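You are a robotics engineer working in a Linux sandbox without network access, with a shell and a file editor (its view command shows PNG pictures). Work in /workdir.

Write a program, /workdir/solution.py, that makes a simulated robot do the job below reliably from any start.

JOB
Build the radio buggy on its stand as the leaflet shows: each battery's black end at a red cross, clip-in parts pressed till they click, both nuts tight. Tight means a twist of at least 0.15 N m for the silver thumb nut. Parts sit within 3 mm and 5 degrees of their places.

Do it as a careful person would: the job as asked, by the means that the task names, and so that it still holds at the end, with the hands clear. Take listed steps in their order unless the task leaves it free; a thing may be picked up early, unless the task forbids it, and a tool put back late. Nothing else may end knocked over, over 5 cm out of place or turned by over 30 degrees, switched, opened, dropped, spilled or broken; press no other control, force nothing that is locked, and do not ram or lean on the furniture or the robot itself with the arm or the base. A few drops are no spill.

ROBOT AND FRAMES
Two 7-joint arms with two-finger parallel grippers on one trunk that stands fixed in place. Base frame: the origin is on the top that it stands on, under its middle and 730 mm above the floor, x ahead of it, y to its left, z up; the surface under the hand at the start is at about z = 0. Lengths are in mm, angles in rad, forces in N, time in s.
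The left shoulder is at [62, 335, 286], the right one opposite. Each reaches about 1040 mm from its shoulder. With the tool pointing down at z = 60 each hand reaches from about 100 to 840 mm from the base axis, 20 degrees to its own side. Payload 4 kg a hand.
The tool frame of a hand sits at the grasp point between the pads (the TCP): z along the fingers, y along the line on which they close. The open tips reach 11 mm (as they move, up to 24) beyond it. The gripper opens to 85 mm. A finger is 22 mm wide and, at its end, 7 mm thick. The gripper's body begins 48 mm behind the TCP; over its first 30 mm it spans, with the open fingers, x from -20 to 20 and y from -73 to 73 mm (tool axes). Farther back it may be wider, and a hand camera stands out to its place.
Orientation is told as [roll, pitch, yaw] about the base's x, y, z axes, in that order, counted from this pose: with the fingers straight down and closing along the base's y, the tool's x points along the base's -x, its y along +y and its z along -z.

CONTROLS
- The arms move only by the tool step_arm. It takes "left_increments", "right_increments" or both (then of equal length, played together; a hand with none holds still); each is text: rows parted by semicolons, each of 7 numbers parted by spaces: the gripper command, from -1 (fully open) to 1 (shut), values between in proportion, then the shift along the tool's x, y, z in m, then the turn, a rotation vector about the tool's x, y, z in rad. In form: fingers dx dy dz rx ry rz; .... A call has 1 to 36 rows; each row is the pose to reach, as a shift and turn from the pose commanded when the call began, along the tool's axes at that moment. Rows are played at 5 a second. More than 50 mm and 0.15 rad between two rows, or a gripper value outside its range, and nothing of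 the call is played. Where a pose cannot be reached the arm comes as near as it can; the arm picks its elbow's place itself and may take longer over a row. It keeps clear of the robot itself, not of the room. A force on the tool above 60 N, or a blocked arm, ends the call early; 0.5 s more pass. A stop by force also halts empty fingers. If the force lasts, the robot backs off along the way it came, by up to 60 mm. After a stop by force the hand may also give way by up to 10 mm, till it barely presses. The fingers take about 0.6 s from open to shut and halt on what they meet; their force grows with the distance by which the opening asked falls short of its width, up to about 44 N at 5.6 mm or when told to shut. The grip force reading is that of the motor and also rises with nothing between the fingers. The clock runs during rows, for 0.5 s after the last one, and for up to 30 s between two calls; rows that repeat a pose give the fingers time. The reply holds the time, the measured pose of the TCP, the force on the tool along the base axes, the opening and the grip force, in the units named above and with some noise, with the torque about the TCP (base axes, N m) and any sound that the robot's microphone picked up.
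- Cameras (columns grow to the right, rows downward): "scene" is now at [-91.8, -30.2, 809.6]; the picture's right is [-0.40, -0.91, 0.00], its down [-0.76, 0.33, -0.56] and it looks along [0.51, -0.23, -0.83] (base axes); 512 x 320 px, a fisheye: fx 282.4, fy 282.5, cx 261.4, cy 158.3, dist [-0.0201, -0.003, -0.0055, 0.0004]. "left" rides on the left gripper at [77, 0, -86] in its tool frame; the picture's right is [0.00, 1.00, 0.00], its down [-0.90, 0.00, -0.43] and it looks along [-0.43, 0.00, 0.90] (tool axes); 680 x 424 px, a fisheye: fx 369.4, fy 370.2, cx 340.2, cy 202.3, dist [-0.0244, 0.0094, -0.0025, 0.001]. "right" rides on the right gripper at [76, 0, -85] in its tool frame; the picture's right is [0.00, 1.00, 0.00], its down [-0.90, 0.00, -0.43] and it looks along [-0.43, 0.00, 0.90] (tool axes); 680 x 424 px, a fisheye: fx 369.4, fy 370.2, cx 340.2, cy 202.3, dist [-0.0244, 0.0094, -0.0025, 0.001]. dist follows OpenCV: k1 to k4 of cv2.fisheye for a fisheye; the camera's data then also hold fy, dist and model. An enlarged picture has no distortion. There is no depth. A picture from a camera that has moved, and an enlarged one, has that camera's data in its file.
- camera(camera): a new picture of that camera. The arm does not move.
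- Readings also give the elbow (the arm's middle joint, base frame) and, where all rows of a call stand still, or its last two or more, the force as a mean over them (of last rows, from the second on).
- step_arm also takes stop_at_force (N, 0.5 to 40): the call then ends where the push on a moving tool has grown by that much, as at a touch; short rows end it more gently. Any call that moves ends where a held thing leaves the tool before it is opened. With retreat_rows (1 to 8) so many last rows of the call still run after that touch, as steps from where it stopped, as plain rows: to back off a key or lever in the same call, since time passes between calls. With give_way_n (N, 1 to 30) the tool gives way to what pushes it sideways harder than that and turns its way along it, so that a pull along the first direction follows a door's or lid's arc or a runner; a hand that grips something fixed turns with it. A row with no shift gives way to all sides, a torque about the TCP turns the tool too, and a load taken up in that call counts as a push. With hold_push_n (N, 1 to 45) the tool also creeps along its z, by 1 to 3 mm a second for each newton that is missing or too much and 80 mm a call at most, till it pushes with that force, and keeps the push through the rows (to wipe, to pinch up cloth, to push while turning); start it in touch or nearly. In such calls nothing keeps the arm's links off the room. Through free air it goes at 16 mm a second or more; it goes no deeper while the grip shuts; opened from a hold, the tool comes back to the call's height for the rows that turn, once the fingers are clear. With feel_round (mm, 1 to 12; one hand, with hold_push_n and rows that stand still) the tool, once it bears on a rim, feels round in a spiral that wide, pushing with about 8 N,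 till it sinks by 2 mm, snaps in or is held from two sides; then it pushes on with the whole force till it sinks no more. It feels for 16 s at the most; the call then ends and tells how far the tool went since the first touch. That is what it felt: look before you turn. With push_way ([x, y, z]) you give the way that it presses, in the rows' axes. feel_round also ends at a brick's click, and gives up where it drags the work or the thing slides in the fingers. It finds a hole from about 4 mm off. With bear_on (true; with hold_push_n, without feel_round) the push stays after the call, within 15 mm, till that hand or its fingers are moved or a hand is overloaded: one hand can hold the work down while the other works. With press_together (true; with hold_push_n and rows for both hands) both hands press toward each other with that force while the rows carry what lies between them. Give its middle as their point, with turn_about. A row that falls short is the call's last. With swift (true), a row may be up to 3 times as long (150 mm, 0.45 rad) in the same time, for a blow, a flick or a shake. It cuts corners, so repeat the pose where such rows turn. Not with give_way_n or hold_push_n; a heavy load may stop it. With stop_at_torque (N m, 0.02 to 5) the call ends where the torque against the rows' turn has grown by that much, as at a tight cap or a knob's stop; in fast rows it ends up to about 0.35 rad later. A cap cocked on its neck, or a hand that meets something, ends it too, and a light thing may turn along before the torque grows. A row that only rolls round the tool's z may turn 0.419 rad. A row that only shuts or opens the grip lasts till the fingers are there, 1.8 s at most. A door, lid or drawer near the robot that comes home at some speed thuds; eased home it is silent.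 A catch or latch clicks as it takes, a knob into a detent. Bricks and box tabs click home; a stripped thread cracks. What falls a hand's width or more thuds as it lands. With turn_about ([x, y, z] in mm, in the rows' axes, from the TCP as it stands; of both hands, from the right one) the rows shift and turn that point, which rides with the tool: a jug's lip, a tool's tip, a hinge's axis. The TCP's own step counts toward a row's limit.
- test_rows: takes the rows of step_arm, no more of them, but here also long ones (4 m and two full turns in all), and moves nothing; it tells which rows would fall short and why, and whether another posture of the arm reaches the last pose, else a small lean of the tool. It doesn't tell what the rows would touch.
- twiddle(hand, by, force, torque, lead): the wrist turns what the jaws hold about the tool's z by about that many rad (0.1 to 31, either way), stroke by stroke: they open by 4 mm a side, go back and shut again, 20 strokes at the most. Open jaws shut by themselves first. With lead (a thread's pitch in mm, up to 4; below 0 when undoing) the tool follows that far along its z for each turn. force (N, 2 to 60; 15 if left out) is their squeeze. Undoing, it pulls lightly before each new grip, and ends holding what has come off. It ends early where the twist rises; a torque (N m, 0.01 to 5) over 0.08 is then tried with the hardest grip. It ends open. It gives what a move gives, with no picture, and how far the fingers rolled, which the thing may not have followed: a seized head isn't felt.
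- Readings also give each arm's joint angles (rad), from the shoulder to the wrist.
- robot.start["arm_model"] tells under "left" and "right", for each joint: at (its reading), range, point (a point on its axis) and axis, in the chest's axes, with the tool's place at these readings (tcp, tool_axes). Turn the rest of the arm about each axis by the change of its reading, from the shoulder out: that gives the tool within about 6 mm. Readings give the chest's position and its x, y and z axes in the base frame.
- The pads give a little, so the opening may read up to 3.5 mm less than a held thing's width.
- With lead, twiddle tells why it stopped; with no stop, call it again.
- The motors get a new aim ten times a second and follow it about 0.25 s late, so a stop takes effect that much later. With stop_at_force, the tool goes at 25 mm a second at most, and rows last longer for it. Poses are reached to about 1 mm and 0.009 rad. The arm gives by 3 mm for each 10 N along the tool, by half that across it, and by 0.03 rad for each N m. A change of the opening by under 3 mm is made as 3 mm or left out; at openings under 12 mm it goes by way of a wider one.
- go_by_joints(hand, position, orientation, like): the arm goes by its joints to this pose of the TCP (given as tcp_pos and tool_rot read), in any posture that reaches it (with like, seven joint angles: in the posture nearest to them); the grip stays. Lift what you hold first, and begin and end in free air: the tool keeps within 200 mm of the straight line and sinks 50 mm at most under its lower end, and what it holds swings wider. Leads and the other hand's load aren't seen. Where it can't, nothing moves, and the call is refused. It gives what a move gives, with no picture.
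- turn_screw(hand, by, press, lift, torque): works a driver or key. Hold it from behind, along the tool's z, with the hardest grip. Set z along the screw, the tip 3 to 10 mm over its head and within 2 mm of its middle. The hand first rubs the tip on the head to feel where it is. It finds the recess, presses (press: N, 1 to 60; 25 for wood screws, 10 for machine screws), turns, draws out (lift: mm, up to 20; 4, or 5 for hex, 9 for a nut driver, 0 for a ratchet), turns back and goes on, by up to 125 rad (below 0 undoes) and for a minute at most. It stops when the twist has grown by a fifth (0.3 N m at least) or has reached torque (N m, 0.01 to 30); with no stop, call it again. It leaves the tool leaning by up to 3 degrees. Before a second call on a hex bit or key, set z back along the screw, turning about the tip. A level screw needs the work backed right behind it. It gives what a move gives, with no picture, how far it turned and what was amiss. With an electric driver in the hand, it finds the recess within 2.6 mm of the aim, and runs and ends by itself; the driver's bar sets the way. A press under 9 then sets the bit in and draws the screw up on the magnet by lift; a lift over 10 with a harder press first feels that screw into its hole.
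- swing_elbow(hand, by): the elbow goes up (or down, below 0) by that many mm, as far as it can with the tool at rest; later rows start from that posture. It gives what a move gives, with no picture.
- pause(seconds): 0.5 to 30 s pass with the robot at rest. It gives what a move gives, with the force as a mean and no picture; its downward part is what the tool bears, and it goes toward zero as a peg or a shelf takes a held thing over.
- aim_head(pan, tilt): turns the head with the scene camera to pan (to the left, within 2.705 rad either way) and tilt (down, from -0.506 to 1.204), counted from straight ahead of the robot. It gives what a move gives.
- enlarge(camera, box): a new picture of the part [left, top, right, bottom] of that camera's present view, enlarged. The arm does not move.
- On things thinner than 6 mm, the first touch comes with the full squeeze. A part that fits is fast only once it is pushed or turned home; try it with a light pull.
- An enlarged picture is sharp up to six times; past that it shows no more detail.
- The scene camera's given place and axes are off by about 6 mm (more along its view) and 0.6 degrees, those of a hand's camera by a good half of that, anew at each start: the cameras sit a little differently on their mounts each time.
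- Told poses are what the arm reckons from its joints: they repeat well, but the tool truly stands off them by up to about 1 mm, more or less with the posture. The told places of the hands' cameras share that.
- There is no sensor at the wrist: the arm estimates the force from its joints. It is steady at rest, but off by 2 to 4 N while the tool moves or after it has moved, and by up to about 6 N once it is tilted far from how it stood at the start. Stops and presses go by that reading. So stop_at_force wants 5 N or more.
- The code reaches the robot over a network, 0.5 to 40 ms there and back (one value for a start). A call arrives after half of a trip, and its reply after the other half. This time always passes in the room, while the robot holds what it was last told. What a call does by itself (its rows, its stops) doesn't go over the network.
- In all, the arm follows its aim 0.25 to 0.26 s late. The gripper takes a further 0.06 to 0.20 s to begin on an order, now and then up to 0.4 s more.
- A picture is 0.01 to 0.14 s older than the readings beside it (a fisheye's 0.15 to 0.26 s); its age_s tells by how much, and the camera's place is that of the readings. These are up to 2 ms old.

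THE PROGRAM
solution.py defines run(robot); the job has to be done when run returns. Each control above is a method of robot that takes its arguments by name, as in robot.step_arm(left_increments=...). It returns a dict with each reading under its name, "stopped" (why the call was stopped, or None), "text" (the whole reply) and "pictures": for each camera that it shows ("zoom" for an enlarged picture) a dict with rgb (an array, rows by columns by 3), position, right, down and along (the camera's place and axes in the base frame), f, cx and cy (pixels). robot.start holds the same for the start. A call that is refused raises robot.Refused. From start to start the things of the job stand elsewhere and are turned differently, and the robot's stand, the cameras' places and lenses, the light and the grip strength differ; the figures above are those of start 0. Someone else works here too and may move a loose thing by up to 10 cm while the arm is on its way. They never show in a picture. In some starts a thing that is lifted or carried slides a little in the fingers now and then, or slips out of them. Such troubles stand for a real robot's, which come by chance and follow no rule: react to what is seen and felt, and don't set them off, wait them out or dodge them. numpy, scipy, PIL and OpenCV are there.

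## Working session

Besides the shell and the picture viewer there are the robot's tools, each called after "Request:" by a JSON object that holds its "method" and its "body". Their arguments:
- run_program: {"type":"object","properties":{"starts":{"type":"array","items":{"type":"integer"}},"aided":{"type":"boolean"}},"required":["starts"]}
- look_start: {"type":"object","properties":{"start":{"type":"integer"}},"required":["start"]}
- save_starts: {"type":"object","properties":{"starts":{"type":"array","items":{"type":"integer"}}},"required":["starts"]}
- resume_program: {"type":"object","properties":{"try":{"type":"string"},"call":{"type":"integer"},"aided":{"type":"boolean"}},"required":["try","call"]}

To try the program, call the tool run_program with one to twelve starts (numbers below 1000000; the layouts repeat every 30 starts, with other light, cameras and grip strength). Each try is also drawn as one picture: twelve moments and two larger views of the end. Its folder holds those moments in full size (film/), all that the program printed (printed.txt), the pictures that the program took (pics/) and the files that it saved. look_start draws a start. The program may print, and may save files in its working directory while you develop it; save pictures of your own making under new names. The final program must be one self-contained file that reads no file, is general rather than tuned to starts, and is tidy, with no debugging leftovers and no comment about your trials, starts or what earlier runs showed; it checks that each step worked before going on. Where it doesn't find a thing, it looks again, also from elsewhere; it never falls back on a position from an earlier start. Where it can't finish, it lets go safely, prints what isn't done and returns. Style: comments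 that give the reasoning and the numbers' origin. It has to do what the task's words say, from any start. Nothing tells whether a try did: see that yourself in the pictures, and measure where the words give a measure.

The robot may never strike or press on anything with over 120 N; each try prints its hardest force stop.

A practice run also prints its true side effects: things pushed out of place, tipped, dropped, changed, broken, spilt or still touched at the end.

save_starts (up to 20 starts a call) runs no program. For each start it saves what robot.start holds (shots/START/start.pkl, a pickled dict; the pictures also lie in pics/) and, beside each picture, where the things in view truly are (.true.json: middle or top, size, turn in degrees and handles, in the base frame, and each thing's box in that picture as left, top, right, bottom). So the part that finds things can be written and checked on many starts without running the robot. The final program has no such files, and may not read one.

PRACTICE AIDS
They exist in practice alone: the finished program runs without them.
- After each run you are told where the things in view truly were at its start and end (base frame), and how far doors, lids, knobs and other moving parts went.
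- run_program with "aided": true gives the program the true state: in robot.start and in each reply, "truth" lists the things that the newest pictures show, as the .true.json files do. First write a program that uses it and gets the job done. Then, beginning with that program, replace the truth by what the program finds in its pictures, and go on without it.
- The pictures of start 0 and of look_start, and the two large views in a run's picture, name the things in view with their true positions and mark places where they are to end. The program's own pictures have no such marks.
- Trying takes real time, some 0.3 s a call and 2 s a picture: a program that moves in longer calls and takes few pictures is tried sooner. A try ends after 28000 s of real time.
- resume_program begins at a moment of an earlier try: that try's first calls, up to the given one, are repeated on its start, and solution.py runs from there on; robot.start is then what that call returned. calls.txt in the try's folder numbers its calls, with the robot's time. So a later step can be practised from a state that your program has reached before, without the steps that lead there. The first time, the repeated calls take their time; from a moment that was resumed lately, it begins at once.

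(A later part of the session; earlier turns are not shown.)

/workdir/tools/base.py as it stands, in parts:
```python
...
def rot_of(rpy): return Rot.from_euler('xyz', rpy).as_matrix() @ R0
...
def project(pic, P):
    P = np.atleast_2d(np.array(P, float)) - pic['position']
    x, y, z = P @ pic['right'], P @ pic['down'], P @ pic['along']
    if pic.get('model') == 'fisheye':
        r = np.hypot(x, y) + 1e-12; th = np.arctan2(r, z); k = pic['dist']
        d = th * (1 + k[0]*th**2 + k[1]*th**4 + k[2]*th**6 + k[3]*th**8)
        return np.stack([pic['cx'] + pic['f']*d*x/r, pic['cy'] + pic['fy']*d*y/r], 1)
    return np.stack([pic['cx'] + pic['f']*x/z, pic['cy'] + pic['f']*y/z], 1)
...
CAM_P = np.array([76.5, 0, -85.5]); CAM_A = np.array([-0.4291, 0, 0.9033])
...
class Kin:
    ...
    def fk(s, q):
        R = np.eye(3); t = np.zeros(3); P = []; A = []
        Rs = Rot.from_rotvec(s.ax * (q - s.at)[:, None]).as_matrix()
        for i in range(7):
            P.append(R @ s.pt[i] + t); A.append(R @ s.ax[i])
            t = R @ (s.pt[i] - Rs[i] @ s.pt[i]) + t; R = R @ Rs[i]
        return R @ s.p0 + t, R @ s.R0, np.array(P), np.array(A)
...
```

View /workdir/view/a.png

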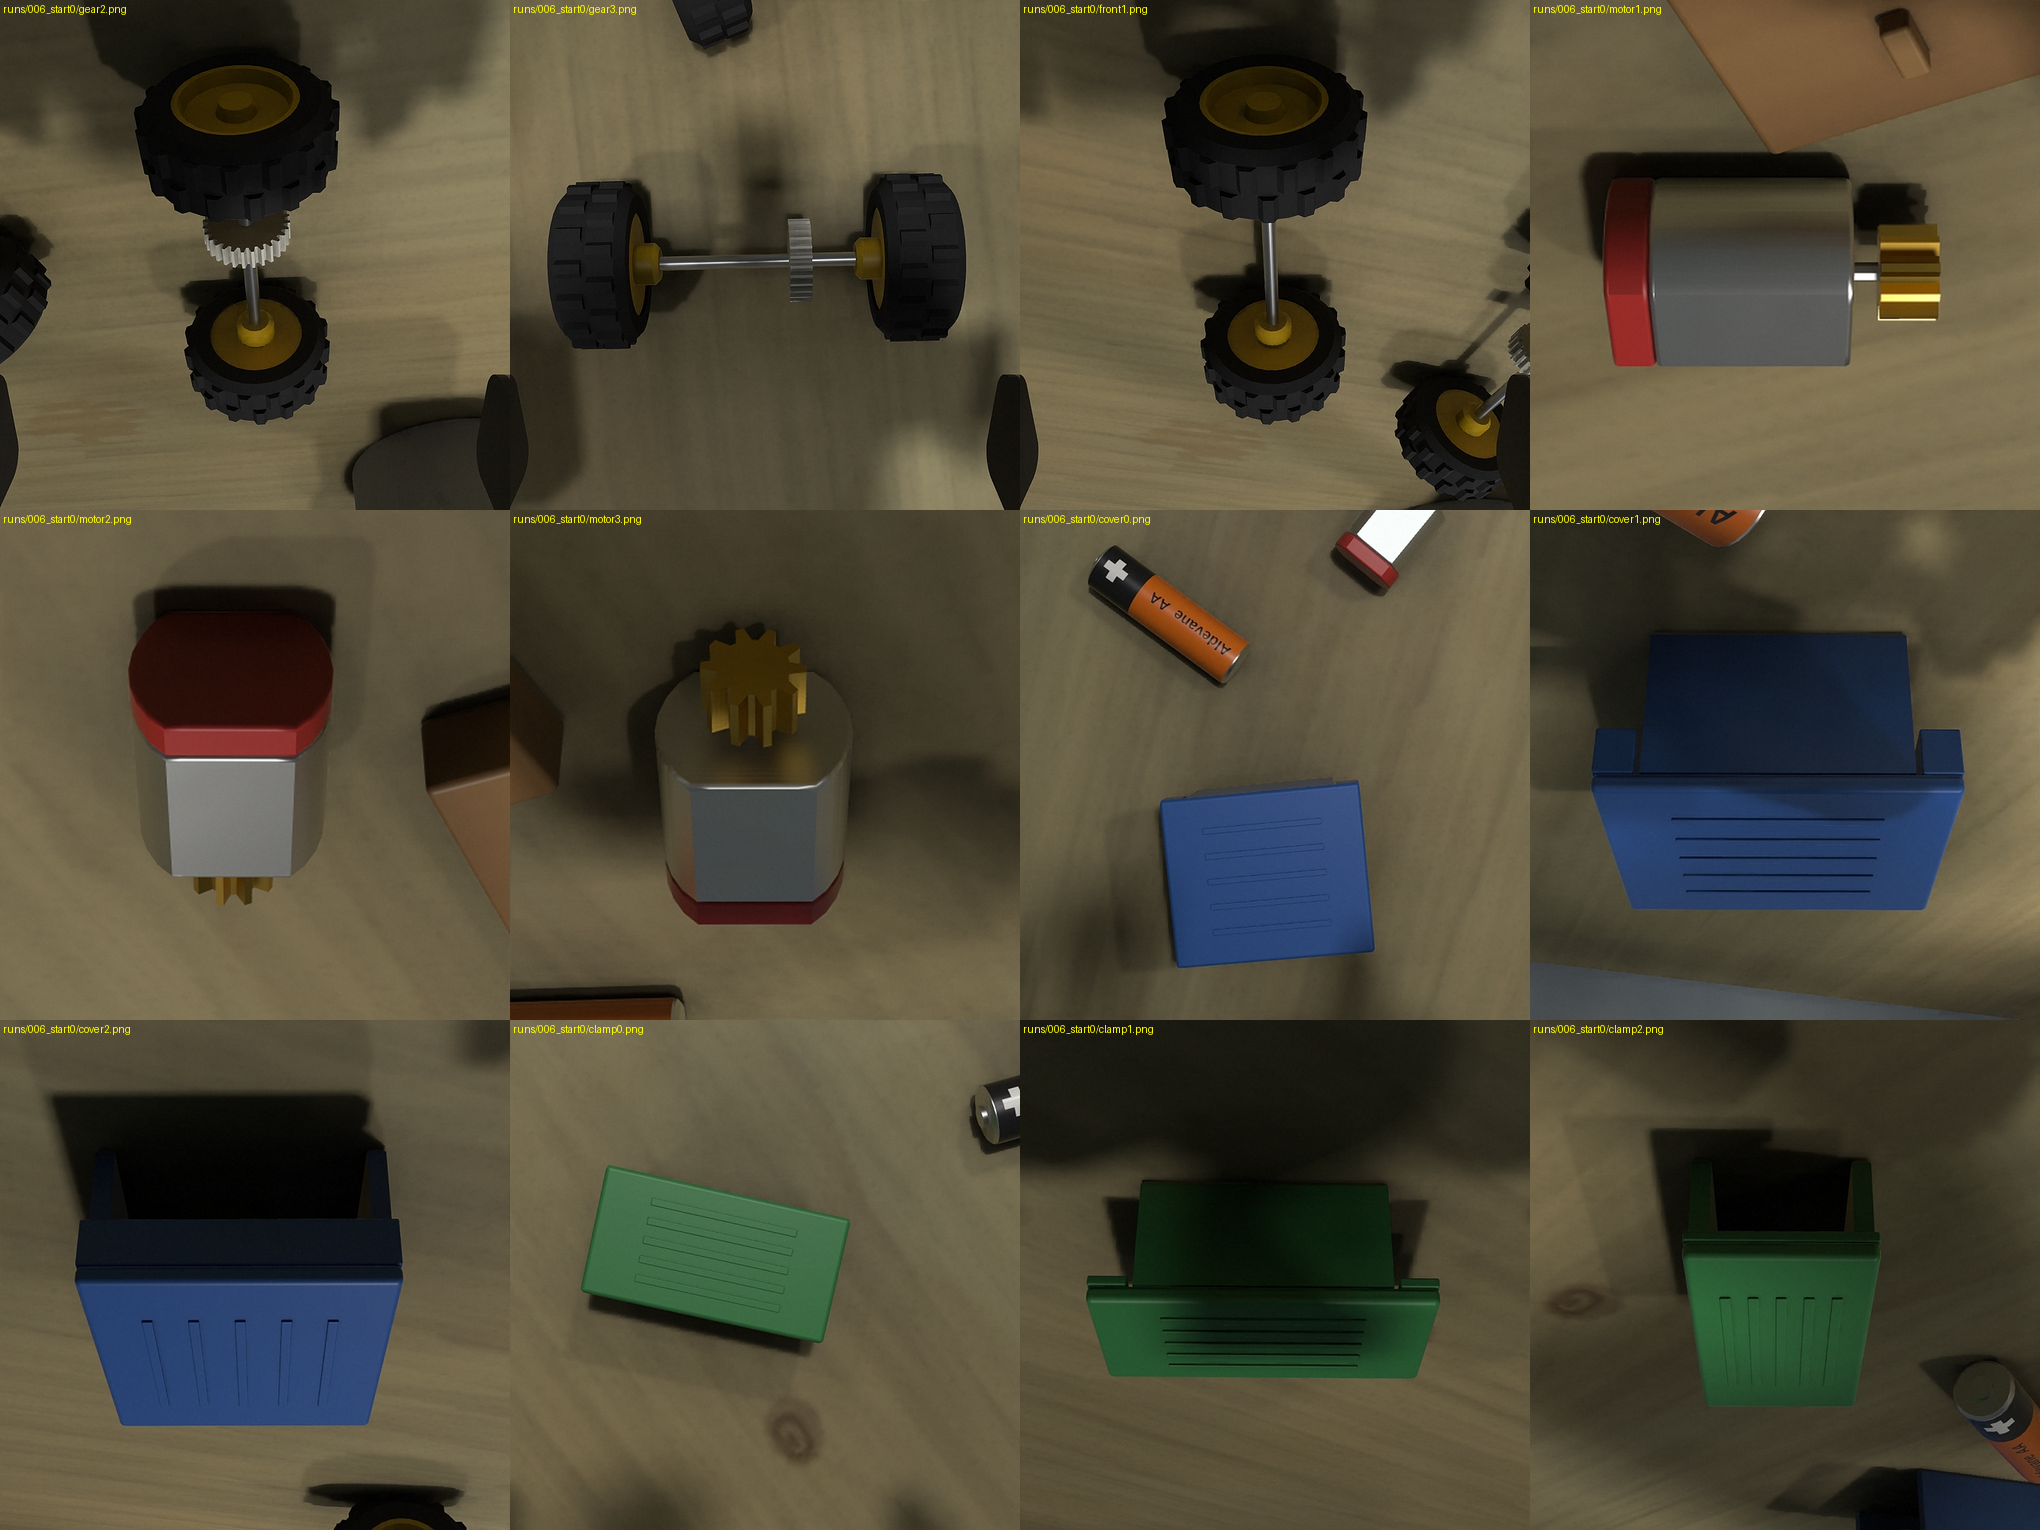

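View /workdir/view/b.png

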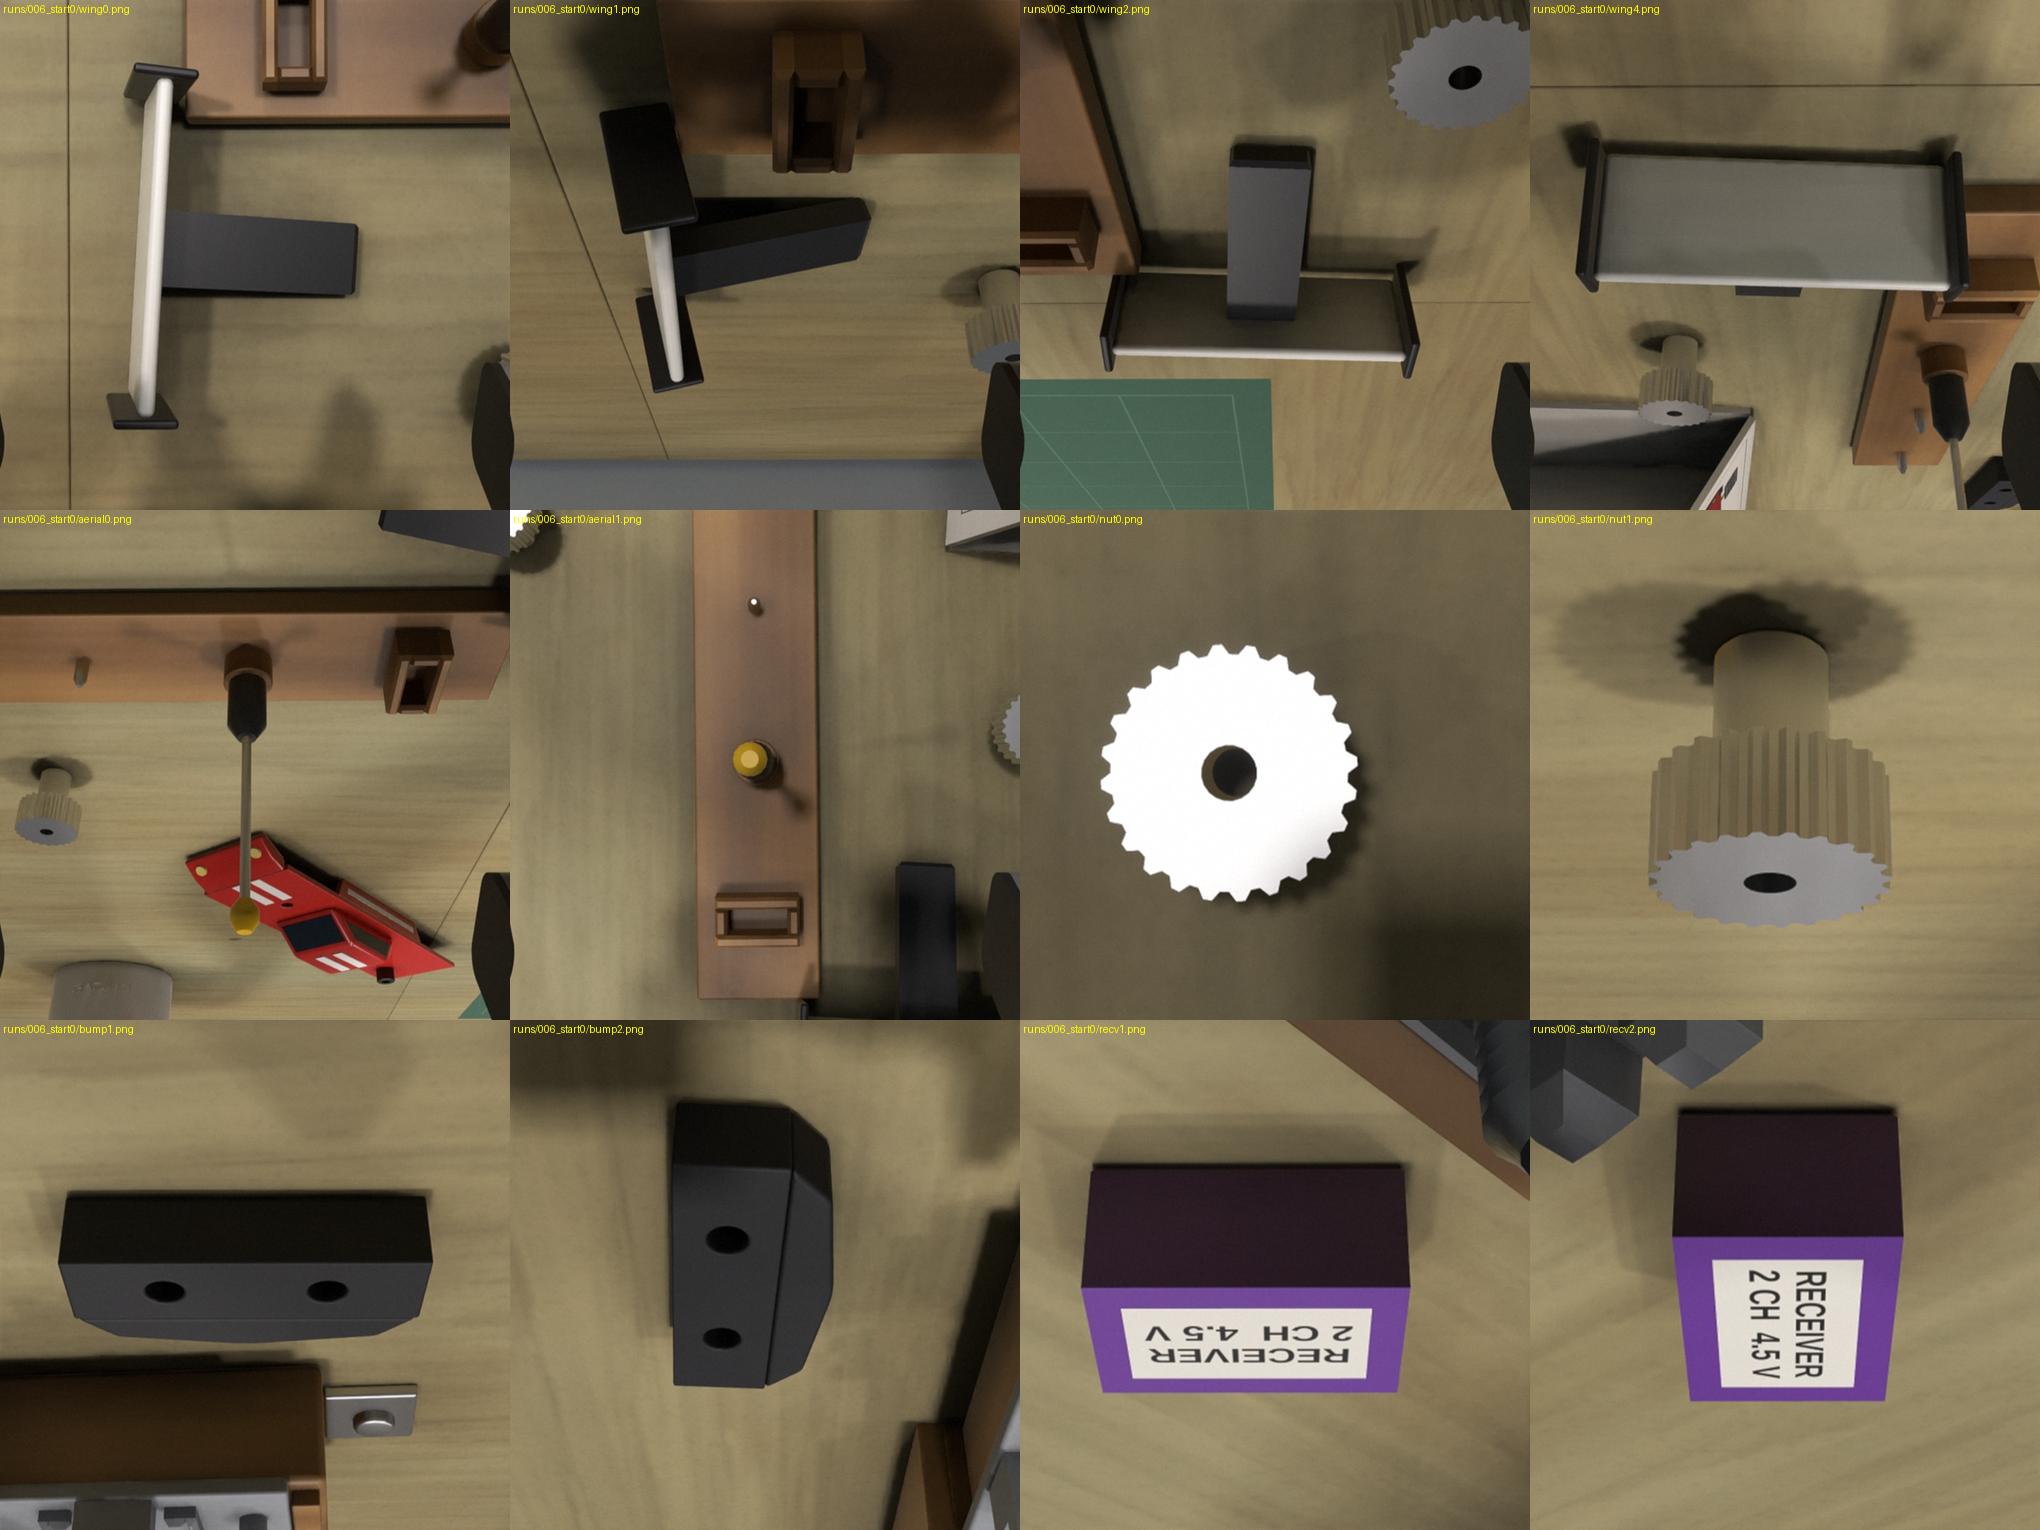

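View /workdir/view/c.png

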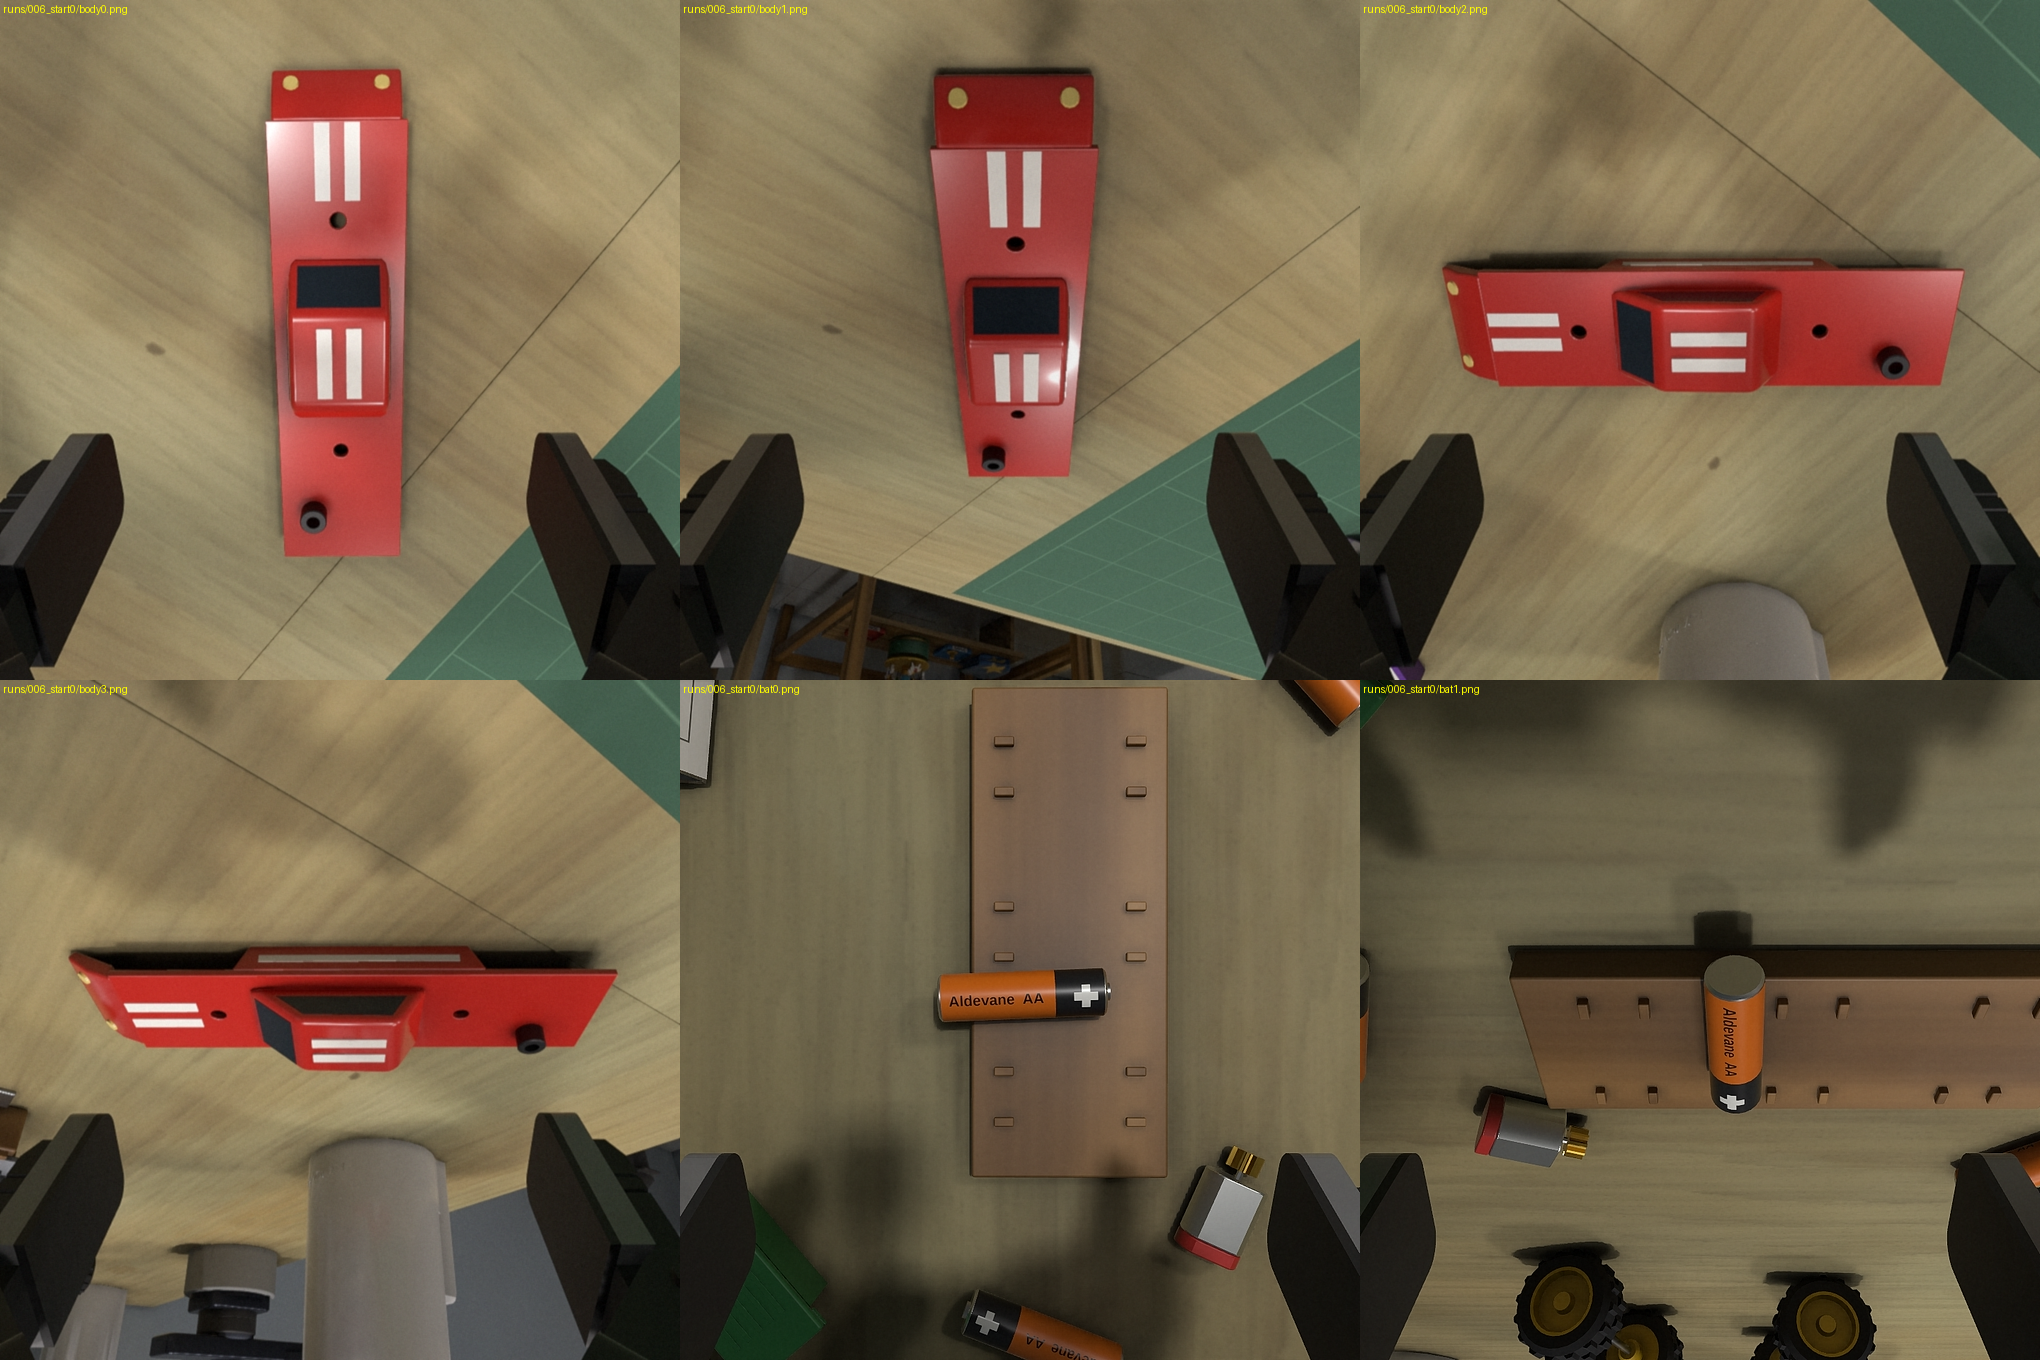

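```bash
cd /workdir
cat > tools/ba.py <<'E'
import sys; sys.path.insert(0,'tools')
from base import *
import glob
from scipy.optimize import least_squares
def load(f):
    p=json.load(open(f[:-4]+'.json'))
    for k in ('position','right','down','along'): p[k]=np.array(p[k])
    p['rgb']=cv2.imread(f)[...,::-1].copy(); p['name']=f
    return p
def cam(p,x):
    C=np.stack([p['right'],p['down'],p['along']],1)
    return p['position']+C@x[:3], C@Rot.from_rotvec(x[3:6]/200).as_matrix()
def ba(files):
    P=[load(f) for f in files]
    sift=cv2.SIFT_create(contrastThreshold=0.015)
    F=[sift.detectAndCompute(cv2.cvtColor(p['rgb'],cv2.COLOR_RGB2GRAY),None) for p in P]
    bf=cv2.BFMatcher(); M=[]
    def rays(p,uv): return np.c_[(uv[:,0]-p['cx'])/p['f'],(uv[:,1]-p['cy'])/p['f'],np.ones(len(uv))]
    for i in range(len(P)):
        for j in range(i):
            m=[a for a,b in bf.knnMatch(F[i][1],F[j][1],k=2) if a.distance<0.75*b.distance]
            if len(m)<8: continue
            M.append((i,j,rays(P[i],np.array([F[i][0][a.queryIdx].pt for a in m])),rays(P[j],np.array([F[j][0][a.trainIdx].pt for a in m]))))
    def res(x,M):
        out=[]
        for i,j,a,b in M:
            c1,C1=cam(P[i],x);c2,C2=cam(P[j],x)
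            n=np.cross(a@C1.T,b@C2.T); out.append(n@(c1-c2)/np.linalg.norm(n,axis=1))
        return out
    x=np.zeros(6)
    for th in (6,2,1):
        M=[(i,j,a[abs(r)<th],b[abs(r)<th]) for (i,j,a,b),r in zip(M,res(x,M))]
        M=[m for m in M if len(m[2])>=6]
        x=least_squares(lambda x:np.concatenate(res(x,M)+[x*0.03]),x,loss='soft_l1',f_scale=0.2).x
        r=np.concatenate(res(x,M)); print(len(M),len(r),np.median(abs(r)),x.round(2))
    return x
if __name__=='__main__':
    ba(sorted(glob.glob('runs/005_start0/ch??.png')))
    R='runs/006_start0/'
    ba(sorted(glob.glob('runs/005_start0/ch??.png'))+sum([glob.glob(R+n+'?.png') for n in 'wing aerial nut bump recv body'.split()],[]))
    ba(sum([glob.glob(R+n+'?.png') for n in 'gear front motor cover clamp bat'.split()],[]))
E
python3 tools/ba.py; python3 - <<'E'
import sys; sys.path.insert(0,'tools')
from ba import *
np.set_printoptions(suppress=True,precision=3)
s=pickle.load(open('shots/0/start.pkl','rb'))
for n in ('left','right'):
    K=Kin(s,n); p,R,P,A=K.fk(np.zeros(7)); print(n,p,'\n',R,'\n',np.c_[P,A])
K=Kin(s,'left')
for q in ([-0.515, 0.197, -0.374, 2.182, -0.454, 0.731, 1.801],[-0.133, 0.824, -0.323, 1.295, -0.051, 1.276, 2.103],[0.386, 1.101, 0.143, 0.562, 0.021, 2.046, 0.258],[-0.131, 0.531, -0.309, 1.976, -0.478, 0.644, 1.822]):
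    p,R,P,A=K.fk(np.array(q)); print(P[3],P[5],p)
K=Kin(s,'right');p,R,P,A=K.fk(np.array([-0.272, 1.031, -0.155, 0.717, 0.302, 1.883, 0.311]));print(P[3],P[5],p,p+R@CAM_P)
for f in ('runs/005_start0/ch01.png','runs/006_start0/motor1.png','runs/006_start0/nut0.png','runs/006_start0/bat1.png'):
    p=load(f);R=rot_of(p['rot']);print(p['f'],p['cx'],p['cy'],R.T@(p['position']-p['tcp']),R.T@p['along'],R.T@p['right'])
E
```

```text
55 1510 0.34804997691298023 [ 0.65 -0.68  0.17 -0.42  0.74  1.5 ]
30 1155 0.25401609332110536 [ 1.66 -0.51 -5.83 -0.85  0.59  1.39]
26 1034 0.22563980197694178 [ 2.33 -0.29 -8.4  -0.91  0.28  1.31]
81 1846 0.487117934506169 [0.4  0.21 0.85 0.27 0.92 1.54]
40 1242 0.25929585751829876 [ 1.29  0.13 -2.57 -0.01  0.63  1.42]
28 1048 0.21468329552230897 [ 1.84  0.76 -2.68  0.52  0.24  1.3 ]
7 55 1.686901548678544 [ 1.84 -1.69 13.07  0.32 -1.1   1.05]
1 9 0.32149535217404135 [ 0.93  3.2   7.69 -2.7   0.49 -0.45]
1 8 0.23878569897238122 [ 0.87  1.68  3.14 -4.37  0.45 -0.5 ]
left [  59.97   328.758 1330.377] 
 [[-1.     0.001  0.   ]
 [-0.001 -1.     0.   ]
 [ 0.     0.     1.   ]] 
 [[  60.068  330.124  157.5      0.       0.      -1.   ]
 [  60.106  335.509  285.8     -0.001    1.       0.   ]
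 [  60.106  341.881  496.193    0.      -0.       1.   ]
 [  60.128  335.461  706.561   -0.       1.       0.   ]
 [  60.096  329.131  914.938    0.      -0.       1.   ]
 [  60.057  328.982 1020.878   -0.001    1.      -0.   ]
 [  60.022  328.773 1188.377    0.       0.       1.   ]]
right [  60.572 -328.546 1330.423] 
 [[-1.     0.001  0.   ]
 [-0.001 -1.    -0.   ]
 [ 0.    -0.     1.   ]] 
 [[  60.332 -329.876  157.5      0.       0.       1.   ]
 [  60.363 -335.247  285.8     -0.       1.       0.   ]
 [  60.362 -341.633  496.252   -0.       0.      -1.   ]
 [  60.37  -335.226  706.572   -0.       1.       0.   ]
 [  60.368 -328.87   915.061   -0.      -0.      -1.   ]
 [  60.434 -328.677 1020.923   -0.001    1.       0.   ]
 [  60.474 -328.518 1188.323   -0.       0.      -1.   ]]
[126.927 374.646 698.877] [348.059 384.911 475.648] [393.105 278.723 188.445]
[364.034 376.664 573.098] [631.625 309.538 422.348] [554.794 231.047 132.992]
[410.173 193.884 475.446] [706.419  92.484 447.277] [561.853 181.294 188.426]
[268.952 363.439 649.6  ] [452.743 292.918 404.48 ] [454.876 161.004 124.507]
[ 406.136 -431.788  502.903] [ 712.767 -477.35   450.361] [ 563.56  -501.554  180.284] [ 671.005 -486.45   217.568]
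1190.0 340.6 340.9 [ 76.507   0.4   -84.31 ] [-0.428  0.     0.904] [-0.001  1.    -0.001]
2165.0 341.3 341.3 [ 77.171  -0.579 -86.063] [-0.431 -0.     0.902] [-0.002  1.    -0.   ]
2165.0 341.3 341.3 [ 76.249  -0.384 -84.62 ] [-0.43  -0.002  0.903] [-0.002  1.     0.001]
736.3 340.4 340.5 [ 77.086   0.071 -86.244] [-0.431 -0.001  0.902] [-0.001  1.     0.001]
```

```bash
cd /workdir; cat > tools/ortho.py <<'E'
import sys; sys.path.insert(0,'tools')
from ba import *
def ortho(p,O,ex,ey,xr,yr,s=10,gain=1.0,grid=5,x=np.zeros(6)):
    """plane O+a*ex+b*ey"""
    c,C=cam(p,x)
    a,b=np.meshgrid(np.arange(xr[0],xr[1],1/s),np.arange(yr[1],yr[0],-1/s))
    Q=(np.array(O,float)+a[...,None]*np.array(ex)+b[...,None]*np.array(ey)-c)@C
    u=(p['cx']-0.5+p['f']*Q[...,0]/Q[...,2]).astype('f4');v=(p['cy']-0.5+p['f']*Q[...,1]/Q[...,2]).astype('f4')
    im=cv2.remap(p['rgb'][...,::-1],u,v,cv2.INTER_CUBIC)
    im=np.clip(255*(im/255.*gain)**0.8,0,255).astype('uint8')
    ov=im.copy()
    for g in range(int(np.ceil(xr[0]/grid))*grid,int(xr[1]),grid):
        X=int(round((g-xr[0])*s)); cv2.line(ov,(X,0),(X,im.shape[0]),(0,255,255) if g%(2*grid)==0 else (255,255,0),1)
    for g in range(int(np.ceil(yr[0]/grid))*grid,int(yr[1]),grid):
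        Y=int(round((yr[1]-g)*s)); cv2.line(ov,(0,Y),(im.shape[1],Y),(0,255,255) if g%(2*grid)==0 else (255,255,0),1)
    im=cv2.addWeighted(im,0.78,ov,0.22,0)
    for g in range(int(np.ceil(xr[0]/grid/2))*grid*2,int(xr[1]),grid*2): cv2.putText(im,str(g),(int((g-xr[0])*s)+2,12),0,0.4,(0,255,255))
    for g in range(int(np.ceil(yr[0]/grid/2))*grid*2,int(yr[1]),grid*2): cv2.putText(im,str(g),(2,int((yr[1]-g)*s)-2),0,0.4,(0,255,255))
    return im
E
python3 - <<'E'
import sys; sys.path.insert(0,'tools')
from ortho import *
R='runs/005_start0/'
O=[310,-150,32];ex=[0,-1,0];ey=[1,0,0]
x=np.array([0,0,0,0,0,1.4])
a=ortho(load(R+'ch00.png'),O,ex,ey,(-125,-35),(-34,34),x=x)
b=ortho(load(R+'ch01.png'),O,ex,ey,(-45,45),(-34,34),x=x)
c=ortho(load(R+'ch02.png'),O,ex,ey,(35,125),(-34,34),x=x)
d=ortho(load(R+'ch10.png'),[310-27,-150,32],ex,[0,0,1],(-125,-35),(-10,58),x=x)
cv2.imwrite('view/a.png',np.vstack([np.hstack([a,b]),np.hstack([c,d])]))
# room from the scene camera
for s in (0,7):
    p=load(f'shots/{s}/pics/000_scene.png')
    X,Y=np.meshgrid(np.arange(1000,-200,-2.),np.arange(900,-900,-2.),indexing='ij')
    uv=project(p,np.c_[X.ravel(),Y.ravel(),0*X.ravel()]).astype('f4').reshape(*X.shape,2)
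    im=cv2.remap(p['rgb'][...,::-1],uv[...,0],uv[...,1],cv2.INTER_CUBIC)
    for g in range(-800,900,100): cv2.line(im,((900-g)//2,0),((900-g)//2,600),(0,200,200));cv2.putText(im,str(g),((900-g)//2,12),0,0.4,(0,255,255))
    for g in range(-100,1000,100): cv2.line(im,(0,(1000-g)//2),(900,(1000-g)//2),(0,200,200));cv2.putText(im,str(g),(2,(1000-g)//2),0,0.4,(0,255,255))
    if s==0: im0=im
cv2.imwrite('view/b.png',np.hstack([im0,im]))
E
```

```text
(no output)
```

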